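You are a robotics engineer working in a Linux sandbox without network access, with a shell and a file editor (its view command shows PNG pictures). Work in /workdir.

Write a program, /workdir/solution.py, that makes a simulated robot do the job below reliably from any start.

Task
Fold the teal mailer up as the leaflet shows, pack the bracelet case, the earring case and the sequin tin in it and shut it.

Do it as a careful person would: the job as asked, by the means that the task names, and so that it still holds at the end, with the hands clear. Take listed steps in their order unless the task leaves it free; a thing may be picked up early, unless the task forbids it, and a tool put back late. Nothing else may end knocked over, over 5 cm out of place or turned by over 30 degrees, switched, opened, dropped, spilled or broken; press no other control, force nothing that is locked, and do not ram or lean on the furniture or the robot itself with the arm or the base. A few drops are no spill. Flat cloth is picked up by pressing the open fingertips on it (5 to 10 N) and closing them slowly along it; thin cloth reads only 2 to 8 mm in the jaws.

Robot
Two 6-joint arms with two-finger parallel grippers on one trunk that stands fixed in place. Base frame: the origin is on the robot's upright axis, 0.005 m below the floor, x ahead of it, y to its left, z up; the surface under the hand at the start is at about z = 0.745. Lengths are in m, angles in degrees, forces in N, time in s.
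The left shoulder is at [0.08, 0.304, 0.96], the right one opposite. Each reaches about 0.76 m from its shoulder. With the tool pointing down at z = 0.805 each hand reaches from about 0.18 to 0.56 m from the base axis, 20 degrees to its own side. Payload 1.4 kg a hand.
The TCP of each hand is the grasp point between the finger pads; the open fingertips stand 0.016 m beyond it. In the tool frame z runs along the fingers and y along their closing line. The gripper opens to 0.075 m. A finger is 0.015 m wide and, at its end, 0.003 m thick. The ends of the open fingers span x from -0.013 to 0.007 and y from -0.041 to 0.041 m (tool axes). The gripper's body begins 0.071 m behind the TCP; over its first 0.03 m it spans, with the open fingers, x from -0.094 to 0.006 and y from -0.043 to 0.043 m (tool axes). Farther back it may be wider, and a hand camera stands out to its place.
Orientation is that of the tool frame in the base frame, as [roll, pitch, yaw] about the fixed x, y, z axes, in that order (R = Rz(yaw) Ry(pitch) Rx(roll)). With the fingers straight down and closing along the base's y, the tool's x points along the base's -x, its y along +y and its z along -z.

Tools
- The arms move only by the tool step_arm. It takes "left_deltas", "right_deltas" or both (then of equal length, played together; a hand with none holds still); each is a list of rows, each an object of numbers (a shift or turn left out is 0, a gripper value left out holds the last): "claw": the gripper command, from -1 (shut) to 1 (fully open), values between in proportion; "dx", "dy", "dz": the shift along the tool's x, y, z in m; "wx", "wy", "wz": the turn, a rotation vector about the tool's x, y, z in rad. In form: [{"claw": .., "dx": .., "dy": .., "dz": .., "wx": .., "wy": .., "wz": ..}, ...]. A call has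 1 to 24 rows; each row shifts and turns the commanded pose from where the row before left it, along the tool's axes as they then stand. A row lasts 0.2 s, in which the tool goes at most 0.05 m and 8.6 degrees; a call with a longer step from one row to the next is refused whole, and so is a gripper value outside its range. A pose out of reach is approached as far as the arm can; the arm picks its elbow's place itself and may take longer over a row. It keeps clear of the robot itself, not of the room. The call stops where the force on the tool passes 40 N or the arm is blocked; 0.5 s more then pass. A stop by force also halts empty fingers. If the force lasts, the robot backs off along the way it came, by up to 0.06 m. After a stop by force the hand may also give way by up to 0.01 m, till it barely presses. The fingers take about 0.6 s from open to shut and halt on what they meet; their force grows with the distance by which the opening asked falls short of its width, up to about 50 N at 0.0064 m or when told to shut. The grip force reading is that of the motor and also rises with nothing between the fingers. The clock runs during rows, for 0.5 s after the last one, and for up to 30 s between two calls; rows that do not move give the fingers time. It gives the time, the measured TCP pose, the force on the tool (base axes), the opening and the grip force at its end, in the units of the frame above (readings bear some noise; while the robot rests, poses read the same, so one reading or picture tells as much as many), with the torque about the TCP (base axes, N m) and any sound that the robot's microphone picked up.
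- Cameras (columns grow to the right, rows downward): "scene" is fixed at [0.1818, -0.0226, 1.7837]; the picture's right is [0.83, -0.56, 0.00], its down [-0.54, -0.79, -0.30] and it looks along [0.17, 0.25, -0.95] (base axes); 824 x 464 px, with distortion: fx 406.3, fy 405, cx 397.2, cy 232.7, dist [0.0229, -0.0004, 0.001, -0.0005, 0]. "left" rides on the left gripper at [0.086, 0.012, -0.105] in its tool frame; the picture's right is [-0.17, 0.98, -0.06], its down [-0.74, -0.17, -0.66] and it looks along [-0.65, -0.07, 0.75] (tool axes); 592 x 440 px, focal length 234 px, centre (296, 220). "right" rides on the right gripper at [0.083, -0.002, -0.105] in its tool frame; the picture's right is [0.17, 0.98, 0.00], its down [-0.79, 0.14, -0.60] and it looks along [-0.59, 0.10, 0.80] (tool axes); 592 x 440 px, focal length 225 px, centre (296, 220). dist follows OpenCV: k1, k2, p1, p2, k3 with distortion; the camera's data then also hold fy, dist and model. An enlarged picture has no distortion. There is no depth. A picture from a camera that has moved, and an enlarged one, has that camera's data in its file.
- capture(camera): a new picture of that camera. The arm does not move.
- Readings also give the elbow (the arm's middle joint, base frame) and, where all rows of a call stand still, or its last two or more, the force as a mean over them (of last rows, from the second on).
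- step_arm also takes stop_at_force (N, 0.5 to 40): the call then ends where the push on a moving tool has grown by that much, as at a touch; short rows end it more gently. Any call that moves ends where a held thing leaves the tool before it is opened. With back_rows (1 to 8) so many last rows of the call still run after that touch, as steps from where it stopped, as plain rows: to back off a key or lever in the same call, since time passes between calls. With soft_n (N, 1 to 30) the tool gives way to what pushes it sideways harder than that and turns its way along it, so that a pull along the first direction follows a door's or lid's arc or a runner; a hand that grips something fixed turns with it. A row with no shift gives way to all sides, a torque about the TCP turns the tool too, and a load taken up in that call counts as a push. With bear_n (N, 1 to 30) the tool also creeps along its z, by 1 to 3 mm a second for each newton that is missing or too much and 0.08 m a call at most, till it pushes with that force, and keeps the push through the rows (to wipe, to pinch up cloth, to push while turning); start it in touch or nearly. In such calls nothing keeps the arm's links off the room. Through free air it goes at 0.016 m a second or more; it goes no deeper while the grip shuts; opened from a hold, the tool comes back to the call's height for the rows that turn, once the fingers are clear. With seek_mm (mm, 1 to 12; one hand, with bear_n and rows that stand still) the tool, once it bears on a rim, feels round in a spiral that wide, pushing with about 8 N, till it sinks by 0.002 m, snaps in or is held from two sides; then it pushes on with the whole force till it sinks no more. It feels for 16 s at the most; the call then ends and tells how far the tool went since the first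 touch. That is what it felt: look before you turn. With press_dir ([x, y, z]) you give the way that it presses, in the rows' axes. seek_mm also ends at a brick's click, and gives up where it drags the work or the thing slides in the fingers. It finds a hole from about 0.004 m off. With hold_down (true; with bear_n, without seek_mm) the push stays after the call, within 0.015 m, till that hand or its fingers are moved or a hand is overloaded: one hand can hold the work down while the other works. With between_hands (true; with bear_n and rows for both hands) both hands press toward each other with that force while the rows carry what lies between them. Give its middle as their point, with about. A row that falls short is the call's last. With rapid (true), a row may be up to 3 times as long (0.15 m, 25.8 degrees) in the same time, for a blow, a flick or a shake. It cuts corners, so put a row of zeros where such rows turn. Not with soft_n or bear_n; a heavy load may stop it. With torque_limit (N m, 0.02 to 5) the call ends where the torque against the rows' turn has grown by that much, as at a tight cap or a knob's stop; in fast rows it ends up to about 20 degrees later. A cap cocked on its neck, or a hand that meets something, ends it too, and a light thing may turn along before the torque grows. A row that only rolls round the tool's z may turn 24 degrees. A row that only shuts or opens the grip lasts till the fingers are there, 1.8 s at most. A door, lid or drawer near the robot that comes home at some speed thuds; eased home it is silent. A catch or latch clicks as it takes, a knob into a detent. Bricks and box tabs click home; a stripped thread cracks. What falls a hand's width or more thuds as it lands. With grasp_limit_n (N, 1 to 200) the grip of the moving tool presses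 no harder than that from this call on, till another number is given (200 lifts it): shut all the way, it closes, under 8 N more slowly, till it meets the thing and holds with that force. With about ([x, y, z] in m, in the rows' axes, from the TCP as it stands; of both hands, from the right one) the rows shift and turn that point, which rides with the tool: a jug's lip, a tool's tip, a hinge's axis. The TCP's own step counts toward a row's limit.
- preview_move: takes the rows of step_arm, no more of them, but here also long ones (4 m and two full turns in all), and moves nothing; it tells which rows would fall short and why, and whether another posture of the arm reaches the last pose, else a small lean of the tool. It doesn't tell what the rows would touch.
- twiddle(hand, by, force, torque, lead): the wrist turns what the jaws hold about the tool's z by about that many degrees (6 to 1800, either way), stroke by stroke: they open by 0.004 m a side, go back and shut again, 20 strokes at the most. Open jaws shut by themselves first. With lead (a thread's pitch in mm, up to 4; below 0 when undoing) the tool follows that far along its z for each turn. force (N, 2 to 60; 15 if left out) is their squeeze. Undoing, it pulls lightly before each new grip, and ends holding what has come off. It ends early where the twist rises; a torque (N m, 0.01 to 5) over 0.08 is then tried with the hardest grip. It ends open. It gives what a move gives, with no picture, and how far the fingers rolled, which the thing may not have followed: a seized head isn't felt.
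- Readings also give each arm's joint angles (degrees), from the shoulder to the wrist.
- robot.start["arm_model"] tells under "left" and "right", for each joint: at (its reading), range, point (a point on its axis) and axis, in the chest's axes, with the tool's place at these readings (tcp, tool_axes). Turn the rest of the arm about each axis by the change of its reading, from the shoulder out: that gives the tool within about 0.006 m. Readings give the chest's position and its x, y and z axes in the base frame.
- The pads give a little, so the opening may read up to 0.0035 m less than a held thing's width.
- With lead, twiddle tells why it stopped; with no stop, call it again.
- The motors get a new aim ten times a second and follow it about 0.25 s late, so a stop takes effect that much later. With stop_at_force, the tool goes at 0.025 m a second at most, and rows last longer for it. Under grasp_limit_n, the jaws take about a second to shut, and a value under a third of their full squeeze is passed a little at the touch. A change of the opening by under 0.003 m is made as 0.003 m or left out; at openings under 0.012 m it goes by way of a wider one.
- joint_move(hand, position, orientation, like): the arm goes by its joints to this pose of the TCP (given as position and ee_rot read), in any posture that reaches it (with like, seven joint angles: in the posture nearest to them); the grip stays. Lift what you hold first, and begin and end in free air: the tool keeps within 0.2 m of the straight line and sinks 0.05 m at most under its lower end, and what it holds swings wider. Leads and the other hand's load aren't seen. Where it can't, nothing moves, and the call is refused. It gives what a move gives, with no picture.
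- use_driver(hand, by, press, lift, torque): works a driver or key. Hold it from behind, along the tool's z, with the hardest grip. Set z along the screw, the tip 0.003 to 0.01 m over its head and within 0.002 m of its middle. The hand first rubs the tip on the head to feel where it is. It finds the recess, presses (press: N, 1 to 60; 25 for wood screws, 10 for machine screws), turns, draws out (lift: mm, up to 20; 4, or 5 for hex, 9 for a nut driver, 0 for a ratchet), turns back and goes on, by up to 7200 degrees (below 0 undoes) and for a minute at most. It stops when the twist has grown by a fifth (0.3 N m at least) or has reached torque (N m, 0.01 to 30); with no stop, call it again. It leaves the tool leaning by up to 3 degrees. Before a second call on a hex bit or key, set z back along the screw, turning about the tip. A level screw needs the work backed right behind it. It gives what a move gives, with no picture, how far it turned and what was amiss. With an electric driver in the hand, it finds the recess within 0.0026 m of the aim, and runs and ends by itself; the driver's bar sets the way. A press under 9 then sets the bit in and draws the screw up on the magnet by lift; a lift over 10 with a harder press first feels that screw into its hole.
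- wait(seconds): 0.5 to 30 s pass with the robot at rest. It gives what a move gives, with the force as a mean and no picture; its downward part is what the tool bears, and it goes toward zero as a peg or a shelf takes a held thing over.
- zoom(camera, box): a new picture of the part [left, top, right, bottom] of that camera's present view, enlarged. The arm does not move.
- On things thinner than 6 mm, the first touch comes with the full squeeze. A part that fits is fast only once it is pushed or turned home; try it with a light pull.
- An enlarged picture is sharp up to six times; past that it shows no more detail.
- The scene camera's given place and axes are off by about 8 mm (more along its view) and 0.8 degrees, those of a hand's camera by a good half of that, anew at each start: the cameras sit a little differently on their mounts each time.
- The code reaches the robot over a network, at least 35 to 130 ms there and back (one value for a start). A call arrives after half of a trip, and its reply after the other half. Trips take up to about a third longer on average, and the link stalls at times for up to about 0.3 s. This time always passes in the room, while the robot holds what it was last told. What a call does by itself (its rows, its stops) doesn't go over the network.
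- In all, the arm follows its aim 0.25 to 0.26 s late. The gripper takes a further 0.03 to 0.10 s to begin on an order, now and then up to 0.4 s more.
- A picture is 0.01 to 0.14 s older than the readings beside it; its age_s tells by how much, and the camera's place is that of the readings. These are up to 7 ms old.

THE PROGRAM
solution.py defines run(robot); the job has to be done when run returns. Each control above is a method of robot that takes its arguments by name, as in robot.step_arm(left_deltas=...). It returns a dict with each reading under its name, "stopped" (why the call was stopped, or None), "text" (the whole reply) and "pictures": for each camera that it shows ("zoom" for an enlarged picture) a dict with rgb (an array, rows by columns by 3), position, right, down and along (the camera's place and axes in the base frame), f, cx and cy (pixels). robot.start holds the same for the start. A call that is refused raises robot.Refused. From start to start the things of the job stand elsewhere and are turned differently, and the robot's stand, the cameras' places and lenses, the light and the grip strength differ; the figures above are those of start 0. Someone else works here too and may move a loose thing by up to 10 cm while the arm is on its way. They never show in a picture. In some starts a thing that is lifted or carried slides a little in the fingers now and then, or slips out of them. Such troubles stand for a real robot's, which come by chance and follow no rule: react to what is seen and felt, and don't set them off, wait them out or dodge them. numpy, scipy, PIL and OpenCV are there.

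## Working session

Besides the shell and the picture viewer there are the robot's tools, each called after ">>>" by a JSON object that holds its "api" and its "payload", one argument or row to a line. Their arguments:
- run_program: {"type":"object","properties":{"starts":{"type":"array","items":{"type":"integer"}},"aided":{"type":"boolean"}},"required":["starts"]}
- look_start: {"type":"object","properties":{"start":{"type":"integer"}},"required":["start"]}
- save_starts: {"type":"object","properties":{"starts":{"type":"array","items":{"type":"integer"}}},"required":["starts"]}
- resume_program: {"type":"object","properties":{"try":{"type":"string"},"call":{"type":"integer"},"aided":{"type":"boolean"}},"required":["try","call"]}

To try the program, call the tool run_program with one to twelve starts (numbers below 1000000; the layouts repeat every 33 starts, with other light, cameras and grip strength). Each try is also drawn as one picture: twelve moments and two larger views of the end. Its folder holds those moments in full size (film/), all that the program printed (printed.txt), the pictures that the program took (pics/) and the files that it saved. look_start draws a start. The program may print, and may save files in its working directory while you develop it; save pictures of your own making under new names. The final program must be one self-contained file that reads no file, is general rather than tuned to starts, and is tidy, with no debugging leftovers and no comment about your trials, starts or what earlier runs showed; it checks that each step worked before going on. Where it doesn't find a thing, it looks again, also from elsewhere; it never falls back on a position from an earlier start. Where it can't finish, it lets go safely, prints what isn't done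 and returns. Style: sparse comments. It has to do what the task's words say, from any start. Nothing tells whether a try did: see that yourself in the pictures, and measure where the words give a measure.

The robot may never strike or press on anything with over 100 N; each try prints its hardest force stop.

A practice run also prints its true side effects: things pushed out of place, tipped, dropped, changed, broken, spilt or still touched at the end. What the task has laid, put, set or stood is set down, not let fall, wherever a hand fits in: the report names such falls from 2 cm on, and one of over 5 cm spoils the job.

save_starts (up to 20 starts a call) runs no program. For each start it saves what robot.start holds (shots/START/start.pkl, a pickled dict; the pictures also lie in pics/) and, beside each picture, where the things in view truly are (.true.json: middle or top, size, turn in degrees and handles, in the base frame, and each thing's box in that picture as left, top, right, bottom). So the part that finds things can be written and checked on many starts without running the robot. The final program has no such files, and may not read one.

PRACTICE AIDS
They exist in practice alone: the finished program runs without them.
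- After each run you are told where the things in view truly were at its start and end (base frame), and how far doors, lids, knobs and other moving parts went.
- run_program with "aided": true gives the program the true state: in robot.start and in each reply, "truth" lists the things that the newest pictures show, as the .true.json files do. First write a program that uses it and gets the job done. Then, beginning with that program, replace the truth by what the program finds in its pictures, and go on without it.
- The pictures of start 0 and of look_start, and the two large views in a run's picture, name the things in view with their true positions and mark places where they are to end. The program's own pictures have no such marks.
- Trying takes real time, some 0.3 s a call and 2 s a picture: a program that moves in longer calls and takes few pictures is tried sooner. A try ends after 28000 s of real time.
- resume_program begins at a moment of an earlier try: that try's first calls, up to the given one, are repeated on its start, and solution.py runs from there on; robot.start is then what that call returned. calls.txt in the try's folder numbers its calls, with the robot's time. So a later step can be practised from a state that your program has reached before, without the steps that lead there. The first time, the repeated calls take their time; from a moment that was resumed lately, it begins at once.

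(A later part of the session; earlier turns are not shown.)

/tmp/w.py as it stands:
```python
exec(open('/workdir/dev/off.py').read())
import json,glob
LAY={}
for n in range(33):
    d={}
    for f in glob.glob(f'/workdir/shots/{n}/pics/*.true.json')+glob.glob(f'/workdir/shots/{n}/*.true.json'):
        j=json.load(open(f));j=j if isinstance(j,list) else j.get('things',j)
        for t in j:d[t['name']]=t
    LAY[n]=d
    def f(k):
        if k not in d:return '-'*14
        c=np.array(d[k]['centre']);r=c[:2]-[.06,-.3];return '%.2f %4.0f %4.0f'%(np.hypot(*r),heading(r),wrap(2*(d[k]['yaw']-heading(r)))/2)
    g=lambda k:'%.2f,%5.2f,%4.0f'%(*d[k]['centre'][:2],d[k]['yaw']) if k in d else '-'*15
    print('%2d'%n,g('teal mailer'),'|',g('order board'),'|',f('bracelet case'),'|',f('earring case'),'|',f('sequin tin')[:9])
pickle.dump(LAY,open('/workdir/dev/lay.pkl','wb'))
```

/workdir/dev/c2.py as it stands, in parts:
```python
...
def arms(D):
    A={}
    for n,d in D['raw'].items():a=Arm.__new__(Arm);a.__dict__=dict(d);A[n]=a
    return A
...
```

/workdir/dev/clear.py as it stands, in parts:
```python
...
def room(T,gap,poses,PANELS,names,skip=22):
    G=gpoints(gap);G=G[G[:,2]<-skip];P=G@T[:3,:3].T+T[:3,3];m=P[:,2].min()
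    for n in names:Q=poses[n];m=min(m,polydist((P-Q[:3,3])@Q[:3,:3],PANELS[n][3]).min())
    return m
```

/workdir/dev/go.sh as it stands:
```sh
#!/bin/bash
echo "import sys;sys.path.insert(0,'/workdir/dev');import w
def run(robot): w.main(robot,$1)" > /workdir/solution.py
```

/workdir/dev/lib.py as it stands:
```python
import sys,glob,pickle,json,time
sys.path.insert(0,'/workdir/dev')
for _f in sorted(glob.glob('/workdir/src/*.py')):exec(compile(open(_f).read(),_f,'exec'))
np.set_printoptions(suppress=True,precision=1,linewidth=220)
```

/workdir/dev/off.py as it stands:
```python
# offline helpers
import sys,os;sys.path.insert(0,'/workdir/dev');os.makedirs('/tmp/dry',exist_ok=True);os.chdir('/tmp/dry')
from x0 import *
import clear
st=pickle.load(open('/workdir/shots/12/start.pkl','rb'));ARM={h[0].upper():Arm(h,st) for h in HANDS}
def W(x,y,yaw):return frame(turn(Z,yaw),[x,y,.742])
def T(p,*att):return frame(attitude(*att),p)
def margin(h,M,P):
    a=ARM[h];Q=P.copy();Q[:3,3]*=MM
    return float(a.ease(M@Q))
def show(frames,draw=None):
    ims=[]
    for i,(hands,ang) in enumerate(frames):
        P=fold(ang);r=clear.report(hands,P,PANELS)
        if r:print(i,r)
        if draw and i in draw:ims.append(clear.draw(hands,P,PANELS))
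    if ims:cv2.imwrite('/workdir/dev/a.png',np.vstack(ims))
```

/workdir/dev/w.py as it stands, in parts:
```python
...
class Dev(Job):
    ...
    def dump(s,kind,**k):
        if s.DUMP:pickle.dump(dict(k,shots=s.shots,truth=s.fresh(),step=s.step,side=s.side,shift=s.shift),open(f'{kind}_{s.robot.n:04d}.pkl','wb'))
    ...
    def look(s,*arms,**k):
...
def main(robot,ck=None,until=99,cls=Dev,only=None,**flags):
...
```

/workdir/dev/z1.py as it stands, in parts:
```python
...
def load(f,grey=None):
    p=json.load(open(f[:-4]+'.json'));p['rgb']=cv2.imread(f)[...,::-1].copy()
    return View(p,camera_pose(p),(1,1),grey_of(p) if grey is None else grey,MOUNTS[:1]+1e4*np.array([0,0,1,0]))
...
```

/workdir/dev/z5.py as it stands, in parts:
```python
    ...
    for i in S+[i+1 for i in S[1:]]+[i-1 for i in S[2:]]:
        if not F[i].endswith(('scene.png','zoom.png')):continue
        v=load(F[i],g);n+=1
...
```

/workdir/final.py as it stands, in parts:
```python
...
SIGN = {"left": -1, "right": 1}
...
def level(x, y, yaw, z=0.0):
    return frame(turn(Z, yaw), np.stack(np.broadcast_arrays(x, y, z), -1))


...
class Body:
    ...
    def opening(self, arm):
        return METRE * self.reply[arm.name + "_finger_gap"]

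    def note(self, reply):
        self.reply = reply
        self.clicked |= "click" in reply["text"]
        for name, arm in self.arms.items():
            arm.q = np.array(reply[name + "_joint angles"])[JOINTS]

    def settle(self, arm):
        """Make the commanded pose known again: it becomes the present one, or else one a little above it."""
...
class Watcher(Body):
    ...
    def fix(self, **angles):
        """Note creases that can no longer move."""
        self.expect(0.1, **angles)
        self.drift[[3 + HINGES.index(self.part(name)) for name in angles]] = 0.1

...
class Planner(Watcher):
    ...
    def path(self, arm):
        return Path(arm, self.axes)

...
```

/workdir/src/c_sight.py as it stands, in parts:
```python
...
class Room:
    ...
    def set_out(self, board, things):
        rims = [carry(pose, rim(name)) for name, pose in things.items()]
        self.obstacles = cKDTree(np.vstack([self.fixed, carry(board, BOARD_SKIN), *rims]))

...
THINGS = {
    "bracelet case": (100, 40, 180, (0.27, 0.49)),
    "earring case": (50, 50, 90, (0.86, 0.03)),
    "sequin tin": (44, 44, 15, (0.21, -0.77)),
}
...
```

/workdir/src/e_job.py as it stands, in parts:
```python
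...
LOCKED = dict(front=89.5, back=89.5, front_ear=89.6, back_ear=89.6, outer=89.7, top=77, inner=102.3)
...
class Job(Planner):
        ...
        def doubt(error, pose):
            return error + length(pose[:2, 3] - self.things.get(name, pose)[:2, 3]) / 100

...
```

View /workdir/dev/a.png

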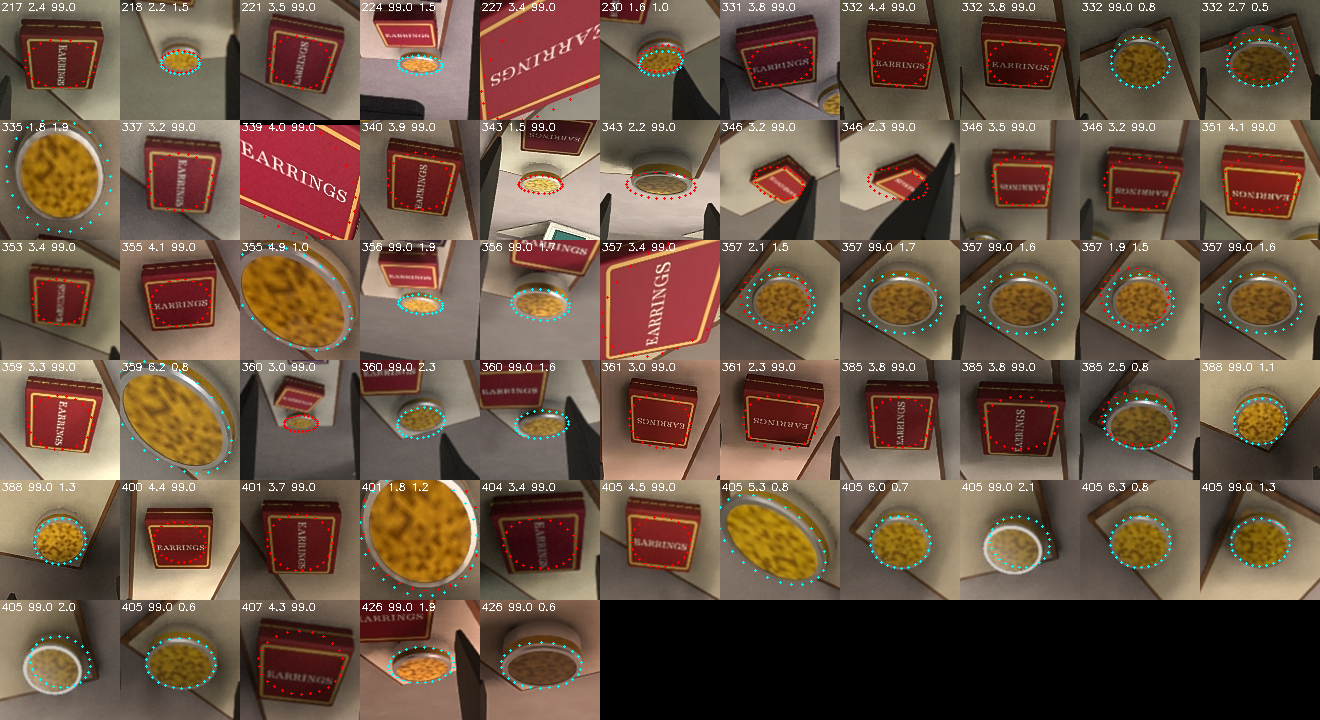

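```bash
cd /workdir && sed -i 's/if not F\[i\].endswith/if i>=len(F) or not F[i].endswith/' dev/z5.py && python3 dev/z5.py 1; python3 - <<'P'
import pickle,cv2,numpy as np
T=sum((pickle.load(open(f'/tmp/z5_{i}.pkl','rb')) for i in (0,1)),[]);T+=[0*T[0]]*(-len(T)%11)
cv2.imwrite('/workdir/dev/a.png',np.vstack([np.hstack(T[i:i+11]) for i in range(0,len(T),11)])[...,::-1])
P
```

```text
214 25
```

View /workdir/dev/a.png

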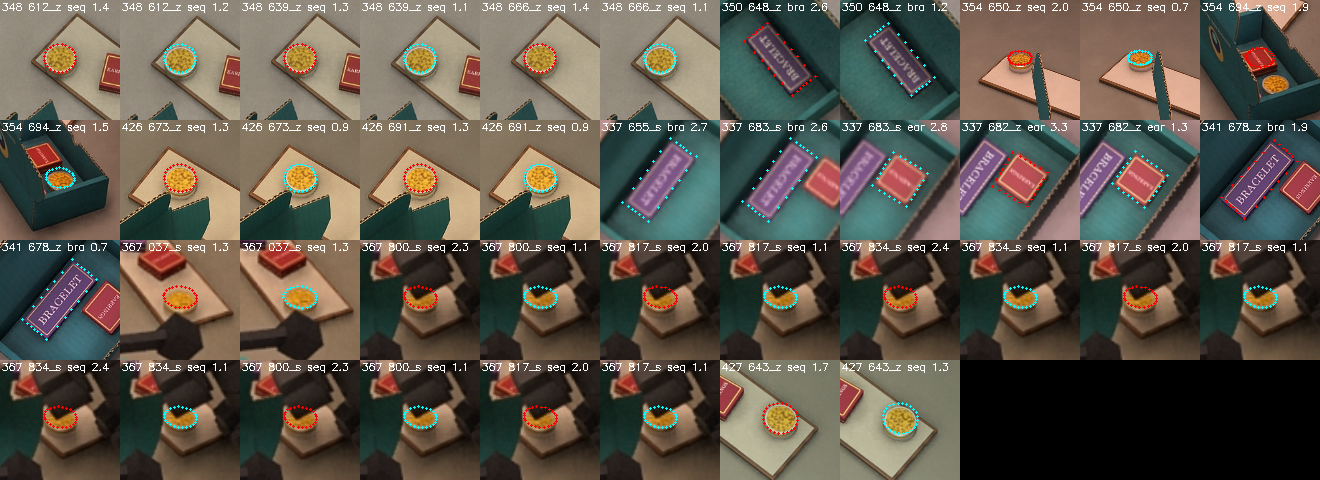

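```bash
cd /workdir && bash dev/go.sh "until=1,STOP=False"; awk '$1>=735 && $1<=850 {printf "%s:%s%s ", $1,int($2),substr($4,1,1)}' runs/152_start427/calls.txt; echo; sed -n 215,442p src/a_arm.py
```

```text
735:1410s 736:1411s 737:1415s 738:1421s 739:1422s 740:1422c 741:1422z 742:1424s 743:1425s 744:1426s 745:1427s 746:1428s 747:1429s 748:1430s 749:1431s 750:1437s 751:1438s 752:1440s 753:1442s 754:1442c 755:1446s 756:1450s 757:1450z 758:1458s 759:1459s 760:1459c 761:1459z 762:1461s 763:1462s 764:1463s 765:1465s 766:1466s 767:1467s 768:1468s 769:1469s 770:1470s 771:1471s 772:1473s 773:1475s 774:1477s 775:1483s 776:1484s 777:1484z 778:1495s 779:1495c 780:1500s 781:1500z 782:1517s 783:1518s 784:1518c 785:1519z 786:1520s 787:1521s 788:1522s 789:1523s 790:1524s 791:1525s 792:1526s 793:1527s 794:1528s 795:1529s 796:1531s 797:1532s 798:1533s 799:1534s 800:1535s 801:1537s 802:1540s 803:1544s 804:1547s 805:1549s 806:1549c 807:1554s 808:1554z 809:1570s 810:1570c 811:1570z 812:1572s 813:1572s 814:1573s 815:1575s 816:1576s 817:1577s 818:1578s 819:1579s 820:1580s 821:1581s 822:1582s 823:1583s 824:1585s 825:1586s 826:1587s 827:1588s 828:1592s 829:1595s 830:1599s 831:1601s 832:1601c 833:1606s 834:1606z 835:1623s 836:1624s 837:1624c 838:1624z 839:1625s 840:1626s 841:1627s 842:1628s 843:1629s 844:1630s 845:1631s 846:1632s 847:1633s 848:1634s 849:1636s 850:1637s 
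        return self.chain(q + self.offset + droop + turns)

    def tip(self, q=None):
        """The true pose of the point between the fingertips."""
        return self.true_chain(self.q if q is None else q)[0] @ TIP

    def balls(self, q, gap):
        """The middles of the balls that stand for the whole arm."""
        pose, points, axes = self.true_chain(q)
        finger = FINGER[:, :3] + gap / 2 * Y
        hand = carry(pose @ TIP, np.vstack([finger, finger * [1, -1, 1], PALM[:, :3]]))
        shoulder, elbow, wrist = (points[..., i:i + 1, :] for i in (1, 2, 3))
        outward = axes[..., 4:5, :] * np.sign(self.axes[4] @ (self.points[4] - self.points[0]))
        motor = carry(pose @ TIP, [WRIST]) + 55 * outward
        share = np.arange(5)[:, None] / 4
        return np.concatenate([hand, motor, wrist + share * (elbow - wrist),
                               elbow + share[1:4] * (shoulder - elbow)], -2)

    def bearing(self, point):
        return heading(point - self.points[0])

    def shape(self, poses):
        """The six angles of the links for these fingertip poses. The elbow's is negative beyond full stretch."""
        upper, fore = length(np.diff(self.points[1:4], axis=0))
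        reach = carry(poses, WRIST) - self.points[0]
        base = np.arctan2(reach[..., 1], reach[..., 0])
        out = np.stack([np.cos(base), np.sin(base), 0 * base], -1)
        aside = np.cross(Z, out)
        x, y, z = np.moveaxis(poses[..., :3, :3], -1, 0)
        pitch = np.arctan2((z * out).sum(-1), -z[..., 2])
        shoulder = self.points[1] - self.points[0]
        ahead = (reach * out).sum(-1) - length(shoulder[:2]) - WRIST_LINK * np.sin(pitch)
        above = reach[..., 2] - shoulder[2] + WRIST_LINK * np.cos(pitch)
        stretch = (ahead ** 2 + above ** 2 - upper ** 2 - fore ** 2) / (2 * upper * fore)
        elbow = np.arccos(np.clip(stretch, -1, 1)) - np.arccosh(np.maximum(stretch, 1))
        bend = np.maximum(elbow, np.radians(LEAST_BEND))
        rise = np.arctan2(above, ahead) + np.arctan2(fore * np.sin(bend), upper + fore * np.cos(bend))
        x, y, z = ((axis * aside).sum(-1) for axis in (x, y, z))
        angles = [base, rise, elbow, rise - bend - pitch, np.arcsin(z.clip(-1, 1)), np.arctan2(x, y)]
        return np.degrees(np.stack(angles, -1))

    def inverse(self, poses):
        shape = self.shape(poses)
        turns = capped(20 * (shape - self.shape(moved(poses, *-self.shift / 20))))
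        return self.home + self.sense * (shape - turns - self.home_shape) - self.offset

    def eased(self, pose):
        """The pose, leant about the fingertips as far as it takes to bring it within reach."""
        aside = unit(np.cross(Z, pose[:3, 3] - self.points[0]))
        leans = np.arange(-20, 21)
        poses = frame(turn(aside, leans) @ pose[:3, :3], pose[:3, 3])
        return poses[np.argmax(np.minimum(self.ease(poses), 0) - np.abs(leans) / 4)]

    def solve(self, pose):
        """Joint readings at which the fingertips truly have this pose, or nearly so at a joint's end."""
        if self.ease(pose) < 0:
            pose = self.eased(pose)
        q, wanted = np.clip(self.inverse(pose), *self.limits.T), self.shape(pose)
        wanted[2] = max(wanted[2], LEAST_BEND)
        for _ in range(3):
            q += self.sense * (wanted - self.shape(self.tip(q)))
            q += self.sense * FLEX * max(self.limits[2, 0] - q[2], 0)
        q = np.clip(q, *self.limits.T)
        if self.ease(pose) < -8 or apart(self.tip(q), pose)[0] > 50:
            raise Trouble(f"the {self.name} hand cannot reach {pose[:3, 3].round().tolist()}")
        return q

    def leeway(self, poses, margin=0):
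        """How far the hand stays from the robot's body, with an added margin to the beam in front of it."""
        x, y, z = np.moveaxis(carry(poses, GUARD[:, :3]), -1, 0)
        beam = length(np.maximum(np.stack([x - 140 - margin, np.abs(z - 823) - 25, np.abs(y) - 420], -1), 0))
        mount = np.hypot(np.maximum(np.hypot(x - 60, np.abs(y) - 300) - 40, 0), np.maximum(z - 970, 0))
        return (np.minimum(np.minimum(beam, mount), np.hypot(x, y)) - GUARD[:, 3]).min(-1) - self.berth

    def ease(self, poses, margin=0):
        """How far poses stay from the joints' ends (degrees), from full stretch and from the robot's body (mm)."""
        q = self.inverse(poses)
        low, high = q - self.limits[:, 0], self.limits[:, 1] - q
        elbow = np.minimum(low[..., 2] + LEAST_BEND, self.shape(poses)[..., 2])
        low[..., 2] = elbow ** 2 / np.where(elbow > 0, 80, -160) - 0.8
        return np.minimum(np.minimum(low, high).min(-1), self.leeway(poses, margin) - 8)

    def take_up(self, motion):
        """Note against which side of its friction each joint has to be driven."""
        self.slack = np.clip(self.slack + motion / 0.12, -1, 1)

    def order(self, q, load):
        """The pose to command so that the soft joints settle at q.

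        The load is the force to exert, followed by a learnt lead for each joint.
        """
        self.take_up(q - self.goal)
        self.goal, self.load = q, load
        now, points, axes = self.chain(q)
        torque = np.cross(axes, (now @ TIP)[:3, 3] - points) @ load[:3]
        margin = np.array([2.5, 2.5, 6, 2.5, 2.5, 2.5])
        aims = q + np.outer(np.linspace(1, 0, 9), PLAY * self.slack + torque / STIFFNESS + load[3:])
        poses = self.chain(np.clip(aims, self.limits[:, 0] - margin, self.limits[:, 1] + margin))[0]
        return poses[np.argmax(np.minimum(self.leeway(poses @ TIP), 0))]

    def row(self, pose, gap):
        step = invert(self.command) @ pose
        self.command, self.gap = pose, gap
        values = np.r_[step[:3, 3] / METRE, rotvec(step[:3, :3]), np.clip(2 * gap / OPEN - 1, -1, 1)]
        return dict(zip(("dx", "dy", "dz", "wx", "wy", "wz", "claw"), values.round(8).tolist()))


class Path:
    """Planned rows of one arm, each as joint readings, load and opening. Its aims are given in some axes."""

    def __init__(self, arm, axes=np.eye(4)):
        self.arm, self.axes, self.rows = arm, axes, []
        self.q, self.load, self.gap = arm.goal, arm.load, arm.gap

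    @property
    def pose(self):
        return placed(invert(self.axes), self.arm.tip(self.q))

    def add(self, postures, force=None, gap=None, relax=False):
        load = np.zeros(9) if relax else self.load.copy()
        if force is not None:
            load[:3] = self.axes[:3, :3] @ force
        gap = self.gap if gap is None else gap
        for i, q in enumerate(postures, 1):
            self.rows.append((q, self.load + (load - self.load) * i / len(postures), gap))
        self.q, self.load, self.gap = postures[-1], load, gap
        return self

    def line(self, pose, step=20, rows=1, **options):
        begin = self.pose
        count = max(rows, int(np.ceil(max(apart(begin, pose) / [step, 7.5]))))
        poses = [placed(self.axes, blend(begin, pose, i / count)) for i in range(1, count + 1)]
        return self.add([self.arm.solve(pose) for pose in poses], **options)

    def shift(self, x=0.0, y=0.0, z=0.0, **options):
        return self.line(moved(self.pose, x, y, z), **options)

    def back(self, distance, **options):
        return self.line(backed(self.pose, distance), **options)

    def stay(self, rows=1, **options):
        return self.add([self.q] * rows, **options)

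    def jaws(self, gap):
        """Stand still till the jaws have this opening or meet something."""
        return self.stay().stay(2, gap=gap)

    def unload(self, rows=3):
        """Stop pushing, where the hand has really got to."""
        return self.add(list(np.linspace(self.q, self.arm.q, rows + 1)[1:]), relax=True)

    def swing(self, end, gap=None):
        """Go by the joints, through free air."""
        marks = self.arm.tip(np.linspace(self.q, end, 7))
        spans = np.array([apart(a, b) for a, b in zip(marks, marks[1:])]) / [32, 6.8]
        count = max(1, int(np.ceil(6 * spans.max())))
        return self.add(list(np.linspace(self.q, end, count + 1)[1:]), gap=gap, relax=True)


class Body:
    """Both arms, and the calls that move them."""

    def __init__(self, robot):
        self.robot = robot
        self.arms = {name: Arm(name, robot.start) for name in SIGN}
        self.left, self.right = self.arms["left"], self.arms["right"]
        self.reply = robot.start
        self.clicked = False
        self.settle(self.left)
        self.settle(self.right)

    def other(self, arm):
        return self.left if arm is self.right else self.right

    def opening(self, arm):
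        return METRE * self.reply[arm.name + "_finger_gap"]

    def note(self, reply):
        self.reply = reply
        self.clicked |= "click" in reply["text"]
        for name, arm in self.arms.items():
            arm.q = np.array(reply[name + "_joint angles"])[JOINTS]

    def settle(self, arm):
        """Make the commanded pose known again: it becomes the present one, or else one a little above it."""
        above = [np.clip(arm.inverse(moved(arm.tip(), z=lift)), *arm.limits.T) for lift in (10, 25, 50)]
        arm.command, arm.goal = arm.chain(arm.q)[0], arm.q.copy()
        arm.slack, arm.load = np.zeros(6), np.zeros(9)
        for q in (arm.goal, *above):
            pose = arm.chain(q)[0]
            angles = Rotation.from_matrix(pose[:3, :3]).as_euler("xyz", degrees=True)
            with suppress(self.robot.Refused):
                self.note(self.robot.joint_move(hand=arm.name, position=(pose[:3, 3] / METRE).tolist(),
                                                orientation=angles.tolist()))
                arm.command, arm.goal = pose, q
                return

    def play(self, path, **options):
        arm, rows = path.arm, []
        for q, load, gap in path.rows:
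            begin, end = arm.command, arm.order(q, load)
            parts = int(max(apart(begin, end) / [49, 8.5])) + 1
            rows += [arm.row(blend(begin, end, k / parts), gap) for k in range(1, parts + 1)]
        for first in range(0, len(rows), 24):
            try:
                self.note(self.robot.step_arm(**{arm.name + "_deltas": rows[first:first + 24]}, **options))
                fault = self.reply["stopped"] or "out of reach" in self.reply["text"] and "an arm fell short"
            except self.robot.Refused as refusal:
                fault = str(refusal)
            if fault:
                if "robot's body" in self.reply["text"]:
                    arm.berth = min(arm.berth + 6, 12)
                self.settle(self.left)
                self.settle(self.right)
                raise (Slipped if "left the tool" in fault else Trouble)(fault)

    def steer(self, path, within=3.0, tries=2, gain=0.8, **options):
        """Play the path, then lead each joint by what it lags behind. Gives the distance still missing."""
        arm = path.arm
        for _ in range(tries):
            self.play(path, **options)
            arm.load = np.r_[arm.load[:3], np.clip(arm.load[3:] + gain * (arm.goal - arm.q), -LEAD, LEAD)]
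            arm.take_up(arm.goal - arm.q)
            miss = apart(arm.tip(), arm.tip(arm.goal))[0]
            if miss < within:
                break
            path = Path(arm).stay()
        return miss
```

>>> {"api": "run_program", "payload": {
  "starts": [427],
  "aided": true
}}

```text
start 427: the program ran to its end; ended at 69 s after 32 calls; force stops 0; side effects: none; picture: runs/153_start427/film.png
truly, at the start (base frame, m): teal mailer middle [0.403, 0.079, 0.732], turned -108.0 degrees; bracelet case middle [0.464, -0.286, 0.748], turned 151.0 degrees; teal mailer inside top [0.407, 0.078, 0.734], turned -108.0 degrees; earring case middle [0.365, -0.242, 0.748], turned -115.0 degrees; sequin tin middle [0.281, -0.215, 0.748], turned 130.0 degrees; teal mailer front wall middle [0.315, 0.108, 0.732], turned to 0.0 degrees (shut 90.0, open 0.0); order board middle [0.376, -0.254, 0.735], turned -123.0 degrees; teal mailer right inner wall middle [0.34, -0.11, 0.732], turned to 0.0 degrees (shut 90.0, open 0.0); teal mailer left front ear middle [0.355, 0.224, 0.732], turned to -0.0 degrees (shut 90.0, open 0.0); teal mailer right front ear middle [0.278, -0.008, 0.732], turned to -0.0 degrees (shut 90.0, open 0.0); teal mailer right wall top middle [0.351, -0.077, 0.732], turned to 0.0 degrees (shut 90.0, open 0.0); teal mailer left outer wall middle [0.444, 0.202, 0.732], turned to 0.0 degrees (shut 90.0, open 0.0); teal mailer right outer wall middle [0.362, -0.044, 0.732], turned to 0.0 degrees (shut 90.0, open 0.0); teal mailer back wall middle [0.492, 0.05, 0.732], turned to -0.0 degrees (shut 90.0, open 0.0); teal mailer left wall top middle [0.455, 0.236, 0.732], turned to 0.0 degrees (shut 90.0, open 0.0); teal mailer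 right back ear middle [0.452, -0.066, 0.732], turned to 0.0 degrees (shut 90.0, open 0.0)
truly, at the end (base frame, m): teal mailer middle [0.403, 0.079, 0.732], turned -108.0 degrees; bracelet case middle [0.464, -0.286, 0.748], turned 151.0 degrees; teal mailer inside top [0.407, 0.078, 0.734], turned -108.0 degrees; earring case middle [0.365, -0.242, 0.748], turned -115.0 degrees; sequin tin middle [0.281, -0.215, 0.748], turned 130.0 degrees; order board middle [0.376, -0.254, 0.735], turned -123.0 degrees; teal mailer right inner wall middle [0.34, -0.11, 0.732], turned to 0.0 degrees (shut 90.0, open 0.0); teal mailer left front ear middle [0.355, 0.224, 0.732], turned to -0.0 degrees (shut 90.0, open 0.0); teal mailer left inner wall middle [0.466, 0.268, 0.732], turned to 0.0 degrees (shut 90.0, open 0.0); teal mailer left wall top middle [0.455, 0.236, 0.732], turned to 0.0 degrees (shut 90.0, open 0.0); teal mailer right wall top middle [0.351, -0.077, 0.732], turned to 0.0 degrees (shut 90.0, open 0.0)
truly, parts that move: teal mailer front wall turns from 90 (shut) to 0 (open) degrees: 0 at the start, 0 to 0 on the way, 0 at the end; teal mailer right inner wall turns from 90 (shut) to 0 (open) degrees: 0 at the start, 0 to 0 on the way, 0 at the end; teal mailer left front ear turns from 90 (shut) to 0 (open) degrees: -0 at the start, -0 to -0 on the way, -0 at the end; teal mailer right front ear turns from 90 (shut) to 0 (open) degrees: -0 at the start, -0 to -0 on the way, -0 at the end; teal mailer right wall top turns from 90 (shut) to 0 (open) degrees: 0 at the start, 0 to 0 on the way, 0 at the end; teal mailer left outer wall turns from 90 (shut) to 0 (open) degrees: 0 at the start, 0 to 0 on the way, 0 at the end; teal mailer right outer wall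 turns from 90 (shut) to 0 (open) degrees: 0 at the start, 0 to 0 on the way, 0 at the end; teal mailer back wall turns from 90 (shut) to 0 (open) degrees: -0 at the start, -0 to -0 on the way, -0 at the end
```

```bash
cd /workdir && cat runs/153_start427/log.txt; grep -h -B1 "^\[21\]" runs/1[0-4]*/log.txt | grep -v "^\[21\|^--" | cut -c1-200 | tail -12; grep -n "SHORT" dev/devkit.py | head -3
cat > dev/graft.py <<'P'
"""resume an unaided try with the calibration of a checkpoint from the same start"""
import w
from w import *
def go(robot,ck,place,angles,step,until=99,first_failed=1,**flags):
    n,T,D=pickle.load(open('/workdir/runs/'+ck,'rb'));D['step']=step
    pickle.dump((n,T,D),open('/workdir/runs/999_graft%d.pkl'%os.getpid(),'wb'))
    class G(Dev):
        began=False
        def attempt(s,name,work,done,hinges):
            if not s.began:
                s.began=True;s.note(robot.start)
                for a in s.arms.values():s.settle(a);a.gap=s.opening(a)
                if step>=19:
                    for s.side in SIGN:s.fix(**LOCKED|dict(top=87,inner=92.5))
                    s.latched=set(SIGN);s.packed=set(THINGS);s.things={};s.room.set_out(s.board,{});s.towable=True;s.creased=step>21
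                s.box=level(*place,s.box[2,3]);s.angles|=angles;s.side='right';s.doubt[:3]=12,12,6
                s.look(unsure=hinges,around=60)
                def again():
                    s.failed=s.failed or [None]*first_failed;work()
                return super().attempt(name,again,done,hinges)
            return super().attempt(name,work,done,hinges)
    w.main(robot,ck='999_graft%d.pkl'%os.getpid(),until=until,cls=G,**flags)
P
cat > solution.py <<'P'
import sys;sys.path.insert(0,'/workdir/dev');import graft
def run(robot): graft.go(robot,'153_start427/ck01.pkl',(410,70,-88),{'left wing':92,'right wing':92,'tuck':45,'lid':0},22,TRIES=2,TRACE=('shut',),CAM='own zoom')
P
```

```text
[0] find the mailer #2 t=2 real=0
  cal 10 [0.6 0.7 0.4] [ 0.2 -0.   0.4  6.4  3.   0.7] [ 7.5  2.  -4.1] [ 0.1 -0.7  0.2 -3.   1.3 -1.4] [-3.1  4.6 -0.6]
  box err [ 0.3  1.2 -3.3] 0.15 [0.731, 0.734]
  box [ 403.3   80.2 -108.2] edge 190 0.20 things ['bra', 'ear', 'seq']
DONE #32 t=46 real=81
  #783 382,92,744 y-76 F=90 Li=90 Lo=90 Lt=90 Lw=89 Rbe=90 Rfe=90 Ri=88 Ro=90 Rt=92 Rw=94 |701,0.90 e-0,-2,-0
  #735 408,92,743 y-90 F=89 Lfe=90 Li=90 Lo=90 Lt=90 Lw=93 Rbe=90 Rfe=90 Ri=90 Ro=90 Rt=89 Rw=94 |811,0.89 e-3,-2,-0
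  #737 411,123,735 y-76 F=90 Lbe=90 Lfe=90 Li=91 Lo=90 Lt=89 Lw=93 Rbe=90 Rfe=90 Ri=90 Ro=90 Rt=89 Rw=94 |646,0.91 e0,-3,-0
  #857 402,109,738 y-83 F=90 Lfe=90 Li=90 Lo=90 Lt=89 Lw=94 Rbe=90 Rfe=90 Ri=89 Ro=90 Rt=90 Rw=94 |716,0.91 e2,-1,-0
  #772 423,101,742 y-86 F=89 Lfe=90 Li=91 Lo=90 Lt=88 Lw=93 Rbe=90 Rfe=90 Ri=88 Ro=90 Rt=92 Rw=93 |608,0.80 e-2,-2,0
  #759 408,109,741 y-83 F=89 Lfe=90 Li=90 Lo=90 Lt=89 Lw=93 Rbe=90 Rfe=90 Ri=89 Ro=90 Rt=90 Rw=93 |718,0.91 e-2,-2,-0
  #764 349,181,739 y-68 B=90 F=90 L=-7 Lbe=90 Lfe=90 Li=90 Lo=90 Lt=89 Lw=94 Ri=87 Ro=90 Rt=92 Rw=94 T=18 |805,0.92 e-0,-1,-0
  #708 393,87,743 y-82 F=90 Lbe=90 Lfe=90 Li=90 Lo=90 Lt=90 Lw=93 Rfe=90 Ri=92 Ro=90 Rt=88 Rw=93 |552,0.90 e-1,-4,0
  #768 403,100,738 y-87 F=90 Lbe=90 Lfe=90 Li=90 Lo=90 Lt=90 Lw=93 Ri=90 Ro=90 Rt=89 Rw=94 |638,0.90 e-3,-4,-0
  #765 414,115,741 y-75 F=90 Lbe=90 Lfe=90 Li=90 Lo=90 Lt=90 Lw=93 Rbe=90 Rfe=90 Ri=86 Ro=90 Rt=93 Rw=94 |617,0.89 e-1,-1,-0
  #788 402,115,736 y-83 F=89 Lfe=90 Li=90 Lo=90 Lt=89 Lw=88 Rbe=90 Rfe=90 Ri=87 Ro=90 Rt=92 Rw=94 |731,0.92 e-2,-0,-0
  #750 330,167,745 y-59 F=89 L=1 Lbe=90 Lfe=90 Li=88 Lo=90 Lt=91 Lw=93 Rbe=90 Rfe=90 Ri=87 Ro=90 Rt=92 Rw=93 T=17 |755,0.90 e1,1,0
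5:SHORT={'front wall':'F','back wall':'B','lid':'L','tuck flap':'T'}
7:    for k,v in {'front ear':'fe','back ear':'be','outer wall':'o','wall top':'t','inner wall':'i','lid wing':'w'}.items():SHORT[s+' '+k]=s[0].upper()+v
13:        elif n[12:] in SHORT and abs(t.get('now',0))>.5:o.append(f"{SHORT[n[12:]]}={t['now']:.0f}")
2:- Leaflet: 1 flat, 2 front+back wall up, 3 ears in, 4 outer side walls up, 5 inner walls rolled over (tabs in slots), 6 wings+tuck folded, 7 lid shut (tuck inside front wall, wings inside).
3-- Mailer frame (mm): u = yaw direction (right), v toward lid. floor u+-98.2 v+-61.5; front/back wall to |v|=124.5 (u+-95.5, notch r10 in front);
4-  ears hinge u=95: (95,65),(149,65),(153,69),(153,107),(128.5,120.5),(95,122.5); lid v124.6..243.9 u+-87.5; wing hinge 87: (87.5,127),(96,128.5),(105,133),(113,139),(123,149.5),(141,177.5),(141,218),(88,236.5)
5-  tuck 243.9..300 u+-82.5 r24; outer 98.2..161.2 v+-63; top ..168 v+-59; inner ..230 v 58.5->56; tabs v=+-32.5(+-11) to 233; slots u90..94.5, |v|19.5..45.5
6-- items: bracelet 100x40x17 purple, earring 50x50x17 red, tin d44x17 gold; on board 290x100x9. inside region 152x96 centre v=+4
7-- mailer yaw -47..-125 (start 2: -176); x .30-.47, y -.06...39. WALL on right (hit it at right hand [0.2,-0.55,1.0] start 3), wall behind leaflet.
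8-- Arm very soft (~0.5 N/mm z), friction play +-6mm z; commanded pose persists between calls (changes after stop_at_force/bear_n). step_arm returns no pictures.
9-- dev/kin.py FK matches readings 0.25mm. Out-of-reach row resets commanded pose (lose tracking). Joint play (deg) ~ [.3,.73,.65,.5,.5,.4]. Force reading is NOT simple kp*(qc-q).
10-- dev/vis.py: flat outline fit in hand cams 0.1px. True-vs-read = joint offsets (wrist ones up to 3.6deg) + hand-eye ~3mm + gravity sag(-0.45deg/0.3m on j2); residual ~1mm after calib.
11-- Finger: right-triangle side profile, straight edge at tool x~+.005 (camera side), slopes to x=-.09 at base; closed fingers = pyramid.
12-- joint_move sets commanded pose exactly (no correction), works for tiny moves. Rest pos noise +-1.5mm. "out of reach" appears in text only (not in stopped). Two vertical hands need 14cm spacing. Camera hits table at >40deg tilt toward camera side.
13-- Program CAN read /workdir in dev (cwd = run folder). Finger-table friction high (sticks if pressed). Single-tip hold lets blank spin; use open fingers. Reach (tip on table, from base axis (0.06,+-0.3)): .53 vertical (cam sideways; .486 cam toward shoulder), .66 at 30deg tilt.
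14-- Idea: left = worker, right = holder + item picker.
--
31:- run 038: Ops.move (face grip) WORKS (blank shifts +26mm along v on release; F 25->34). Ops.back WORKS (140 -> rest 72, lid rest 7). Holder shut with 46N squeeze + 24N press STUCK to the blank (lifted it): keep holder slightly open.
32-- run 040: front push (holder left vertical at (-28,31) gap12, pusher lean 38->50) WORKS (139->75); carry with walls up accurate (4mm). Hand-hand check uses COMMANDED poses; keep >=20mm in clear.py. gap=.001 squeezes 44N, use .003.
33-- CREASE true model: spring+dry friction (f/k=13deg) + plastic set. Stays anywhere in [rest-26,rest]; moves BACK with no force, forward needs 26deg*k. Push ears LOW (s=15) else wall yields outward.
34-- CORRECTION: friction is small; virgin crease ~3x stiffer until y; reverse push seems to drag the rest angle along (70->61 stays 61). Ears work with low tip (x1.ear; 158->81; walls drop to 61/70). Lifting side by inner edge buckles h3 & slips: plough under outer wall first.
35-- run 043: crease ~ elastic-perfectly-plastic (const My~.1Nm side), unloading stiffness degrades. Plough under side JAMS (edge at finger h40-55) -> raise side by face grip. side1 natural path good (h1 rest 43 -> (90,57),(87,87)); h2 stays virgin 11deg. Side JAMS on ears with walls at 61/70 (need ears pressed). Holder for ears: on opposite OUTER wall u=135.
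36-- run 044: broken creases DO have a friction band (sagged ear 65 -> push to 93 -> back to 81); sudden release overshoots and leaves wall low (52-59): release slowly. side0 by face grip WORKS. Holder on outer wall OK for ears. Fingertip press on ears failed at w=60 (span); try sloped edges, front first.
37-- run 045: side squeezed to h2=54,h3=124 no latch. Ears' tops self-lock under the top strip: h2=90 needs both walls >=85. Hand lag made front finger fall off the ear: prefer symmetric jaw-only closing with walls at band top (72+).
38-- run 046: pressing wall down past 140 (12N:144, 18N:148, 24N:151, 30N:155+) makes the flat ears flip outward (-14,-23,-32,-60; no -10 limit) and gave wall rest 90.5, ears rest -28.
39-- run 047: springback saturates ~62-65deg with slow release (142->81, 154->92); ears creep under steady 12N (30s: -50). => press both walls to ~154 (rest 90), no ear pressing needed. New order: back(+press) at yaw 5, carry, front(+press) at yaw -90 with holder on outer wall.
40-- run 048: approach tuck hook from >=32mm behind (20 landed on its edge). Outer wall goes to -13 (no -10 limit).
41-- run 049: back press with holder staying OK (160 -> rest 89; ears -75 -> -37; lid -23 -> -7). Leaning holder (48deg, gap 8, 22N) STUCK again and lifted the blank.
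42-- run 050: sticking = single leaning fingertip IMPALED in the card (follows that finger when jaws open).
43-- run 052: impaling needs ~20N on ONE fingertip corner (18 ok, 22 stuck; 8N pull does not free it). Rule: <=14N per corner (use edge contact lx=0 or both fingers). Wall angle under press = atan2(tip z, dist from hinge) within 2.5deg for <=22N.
--
48:- run 057: grasp_limit 5 on thin card still gives 22N. Ear clamp as holder buckles ears inward: dropped. With B=81 again h2=55 at shut, no latch.
49-- run 059: h2=55 is simply the tight sandwich; dragging down gives only 59; jaws are 87 deep for collisions (no rack contact). h2 yields at ~1.1x h3's moment -> push at r~20 so h2 takes the fold. square() w/ 7N only got 85 (opening jaws pulled walls back).
50-- run 060: r=19 push w/o tangential force: h2 stayed 14 (h3 had been pre-bent to 70 by the pinch so it is the soft one). Model = elastic-perfectly-plastic, reload reaches My at previous max.
51-- run 061: tangential friction force just slides (finger-card mu is low, ~.5); rolling squeezed jaws stalls at tight sandwich h2=58. Virgin h2 peak >1.12x h3 plateau. NEW IDEA "roof": own-side hand leans out 50deg, sloped edges horizontal, presses strip flat + holds box; other hand pushes inner wall home.
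52-- run 062: roof WORKS (20N: h2 42 -> creeps to 70). steer() on a sticking contact winds up tangentially and the tip slips under the wall edge: use force feed-forward there.
53-- run 063: roof 26N -> h2 78-83, walls pulled to 84. Inner wall then jams at phi=166 where tabs physically hit the floor (self-locking). Must relax roof to let tabs ride.
54-- run 064: other-hand push cannot beat tab friction (box slides). After roof (h2 max 90) rests: h1 50, h2 52, h3 50. => roof, then jaw squeeze by same hand (straddle rigidly with the side from h1=50).
55-- run 065: straddle side1/side2 after roof works; with h2 max 75 the squeeze ends at h2=69,h3=111: NO latch.
56-- run 066: inner wall drags the ears inward if phi>110 before h1>=80: keep inner finger off during the raise.
57-- run 067: with h2 max 90 (rest 52) squeeze ends h2=70.8 and tabs HOLD physically (no click yet). Thin margin (hinge friction band).
58-- run 068: CORRECTION h2=69.5 = tabs standing ON the floor (collision length 64.1), held by friction only. Need top press DURING squeeze. Plan: own-side hand = roof at v=+28, opposite hand straddles at v=-30 leaning inward & front, squeezes.
59-- run 069: roll-shear without roof stalls at h2=60.
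60-- run 070: **LATCH**: after roof, squeeze 30N at z=47 + roll inward 10-16deg + 12N press -> "heard: click, click" at h2~78; walls then go to 88 by themselves. Box slides ~7mm inward w/o holder.
--
```

>>> {"api": "resume_program", "payload": {
  "try": "152_start427",
  "call": 781,
  "aided": true
}}

```text
start 427: the program ran to its end; ended at 1613 s after 129 calls; force stops 0; side effects: none; picture: runs/154_start427/film.png
truly, at the start (base frame, m): teal mailer middle [0.403, 0.079, 0.732], turned -108.0 degrees; bracelet case middle [0.464, -0.286, 0.748], turned 151.0 degrees; teal mailer inside top [0.407, 0.078, 0.734], turned -108.0 degrees; earring case middle [0.365, -0.242, 0.748], turned -115.0 degrees; sequin tin middle [0.281, -0.215, 0.748], turned 130.0 degrees; teal mailer front wall middle [0.315, 0.108, 0.732], turned to 0.0 degrees (shut 90.0, open 0.0); order board middle [0.376, -0.254, 0.735], turned -123.0 degrees; teal mailer right inner wall middle [0.34, -0.11, 0.732], turned to 0.0 degrees (shut 90.0, open 0.0); teal mailer left front ear middle [0.355, 0.224, 0.732], turned to -0.0 degrees (shut 90.0, open 0.0); teal mailer right front ear middle [0.278, -0.008, 0.732], turned to -0.0 degrees (shut 90.0, open 0.0); teal mailer right wall top middle [0.351, -0.077, 0.732], turned to 0.0 degrees (shut 90.0, open 0.0); teal mailer left outer wall middle [0.444, 0.202, 0.732], turned to 0.0 degrees (shut 90.0, open 0.0); teal mailer right outer wall middle [0.362, -0.044, 0.732], turned to 0.0 degrees (shut 90.0, open 0.0); teal mailer back wall middle [0.492, 0.05, 0.732], turned to -0.0 degrees (shut 90.0, open 0.0); teal mailer left wall top middle [0.455, 0.236, 0.732], turned to 0.0 degrees (shut 90.0,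 open 0.0); teal mailer right back ear middle [0.452, -0.066, 0.732], turned to 0.0 degrees (shut 90.0, open 0.0)
truly, at the end (base frame, m): teal mailer middle [0.423, 0.071, 0.732], turned -86.0 degrees; bracelet case middle [0.455, 0.08, 0.742], turned -87.0 degrees; order board middle [0.376, -0.254, 0.735], turned -123.0 degrees
truly, parts that move: teal mailer front wall turns from 90 (shut) to 0 (open) degrees: 0 at the start, 0 to 152.2 on the way, 90.2 at the end; teal mailer right inner wall turns from 90 (shut) to 0 (open) degrees: 0 at the start, -4.8 to 116.1 on the way, 86.5 at the end; teal mailer left front ear turns from 90 (shut) to 0 (open) degrees: -0 at the start, -40.5 to 151.6 on the way, 89.5 at the end; teal mailer right front ear turns from 90 (shut) to 0 (open) degrees: -0 at the start, -40.5 to 155.2 on the way, 89.5 at the end; teal mailer right wall top turns from 90 (shut) to 0 (open) degrees: 0 at the start, -1.1 to 103.6 on the way, 92.8 at the end; teal mailer left outer wall turns from 90 (shut) to 0 (open) degrees: 0 at the start, -0.1 to 90.4 on the way, 89.6 at the end; teal mailer right outer wall turns from 90 (shut) to 0 (open) degrees: 0 at the start, 0 to 90.4 on the way, 89.6 at the end; teal mailer back wall turns from 90 (shut) to 0 (open) degrees: -0 at the start, -0.1 to 152.6 on the way, 91.1 at the end
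```

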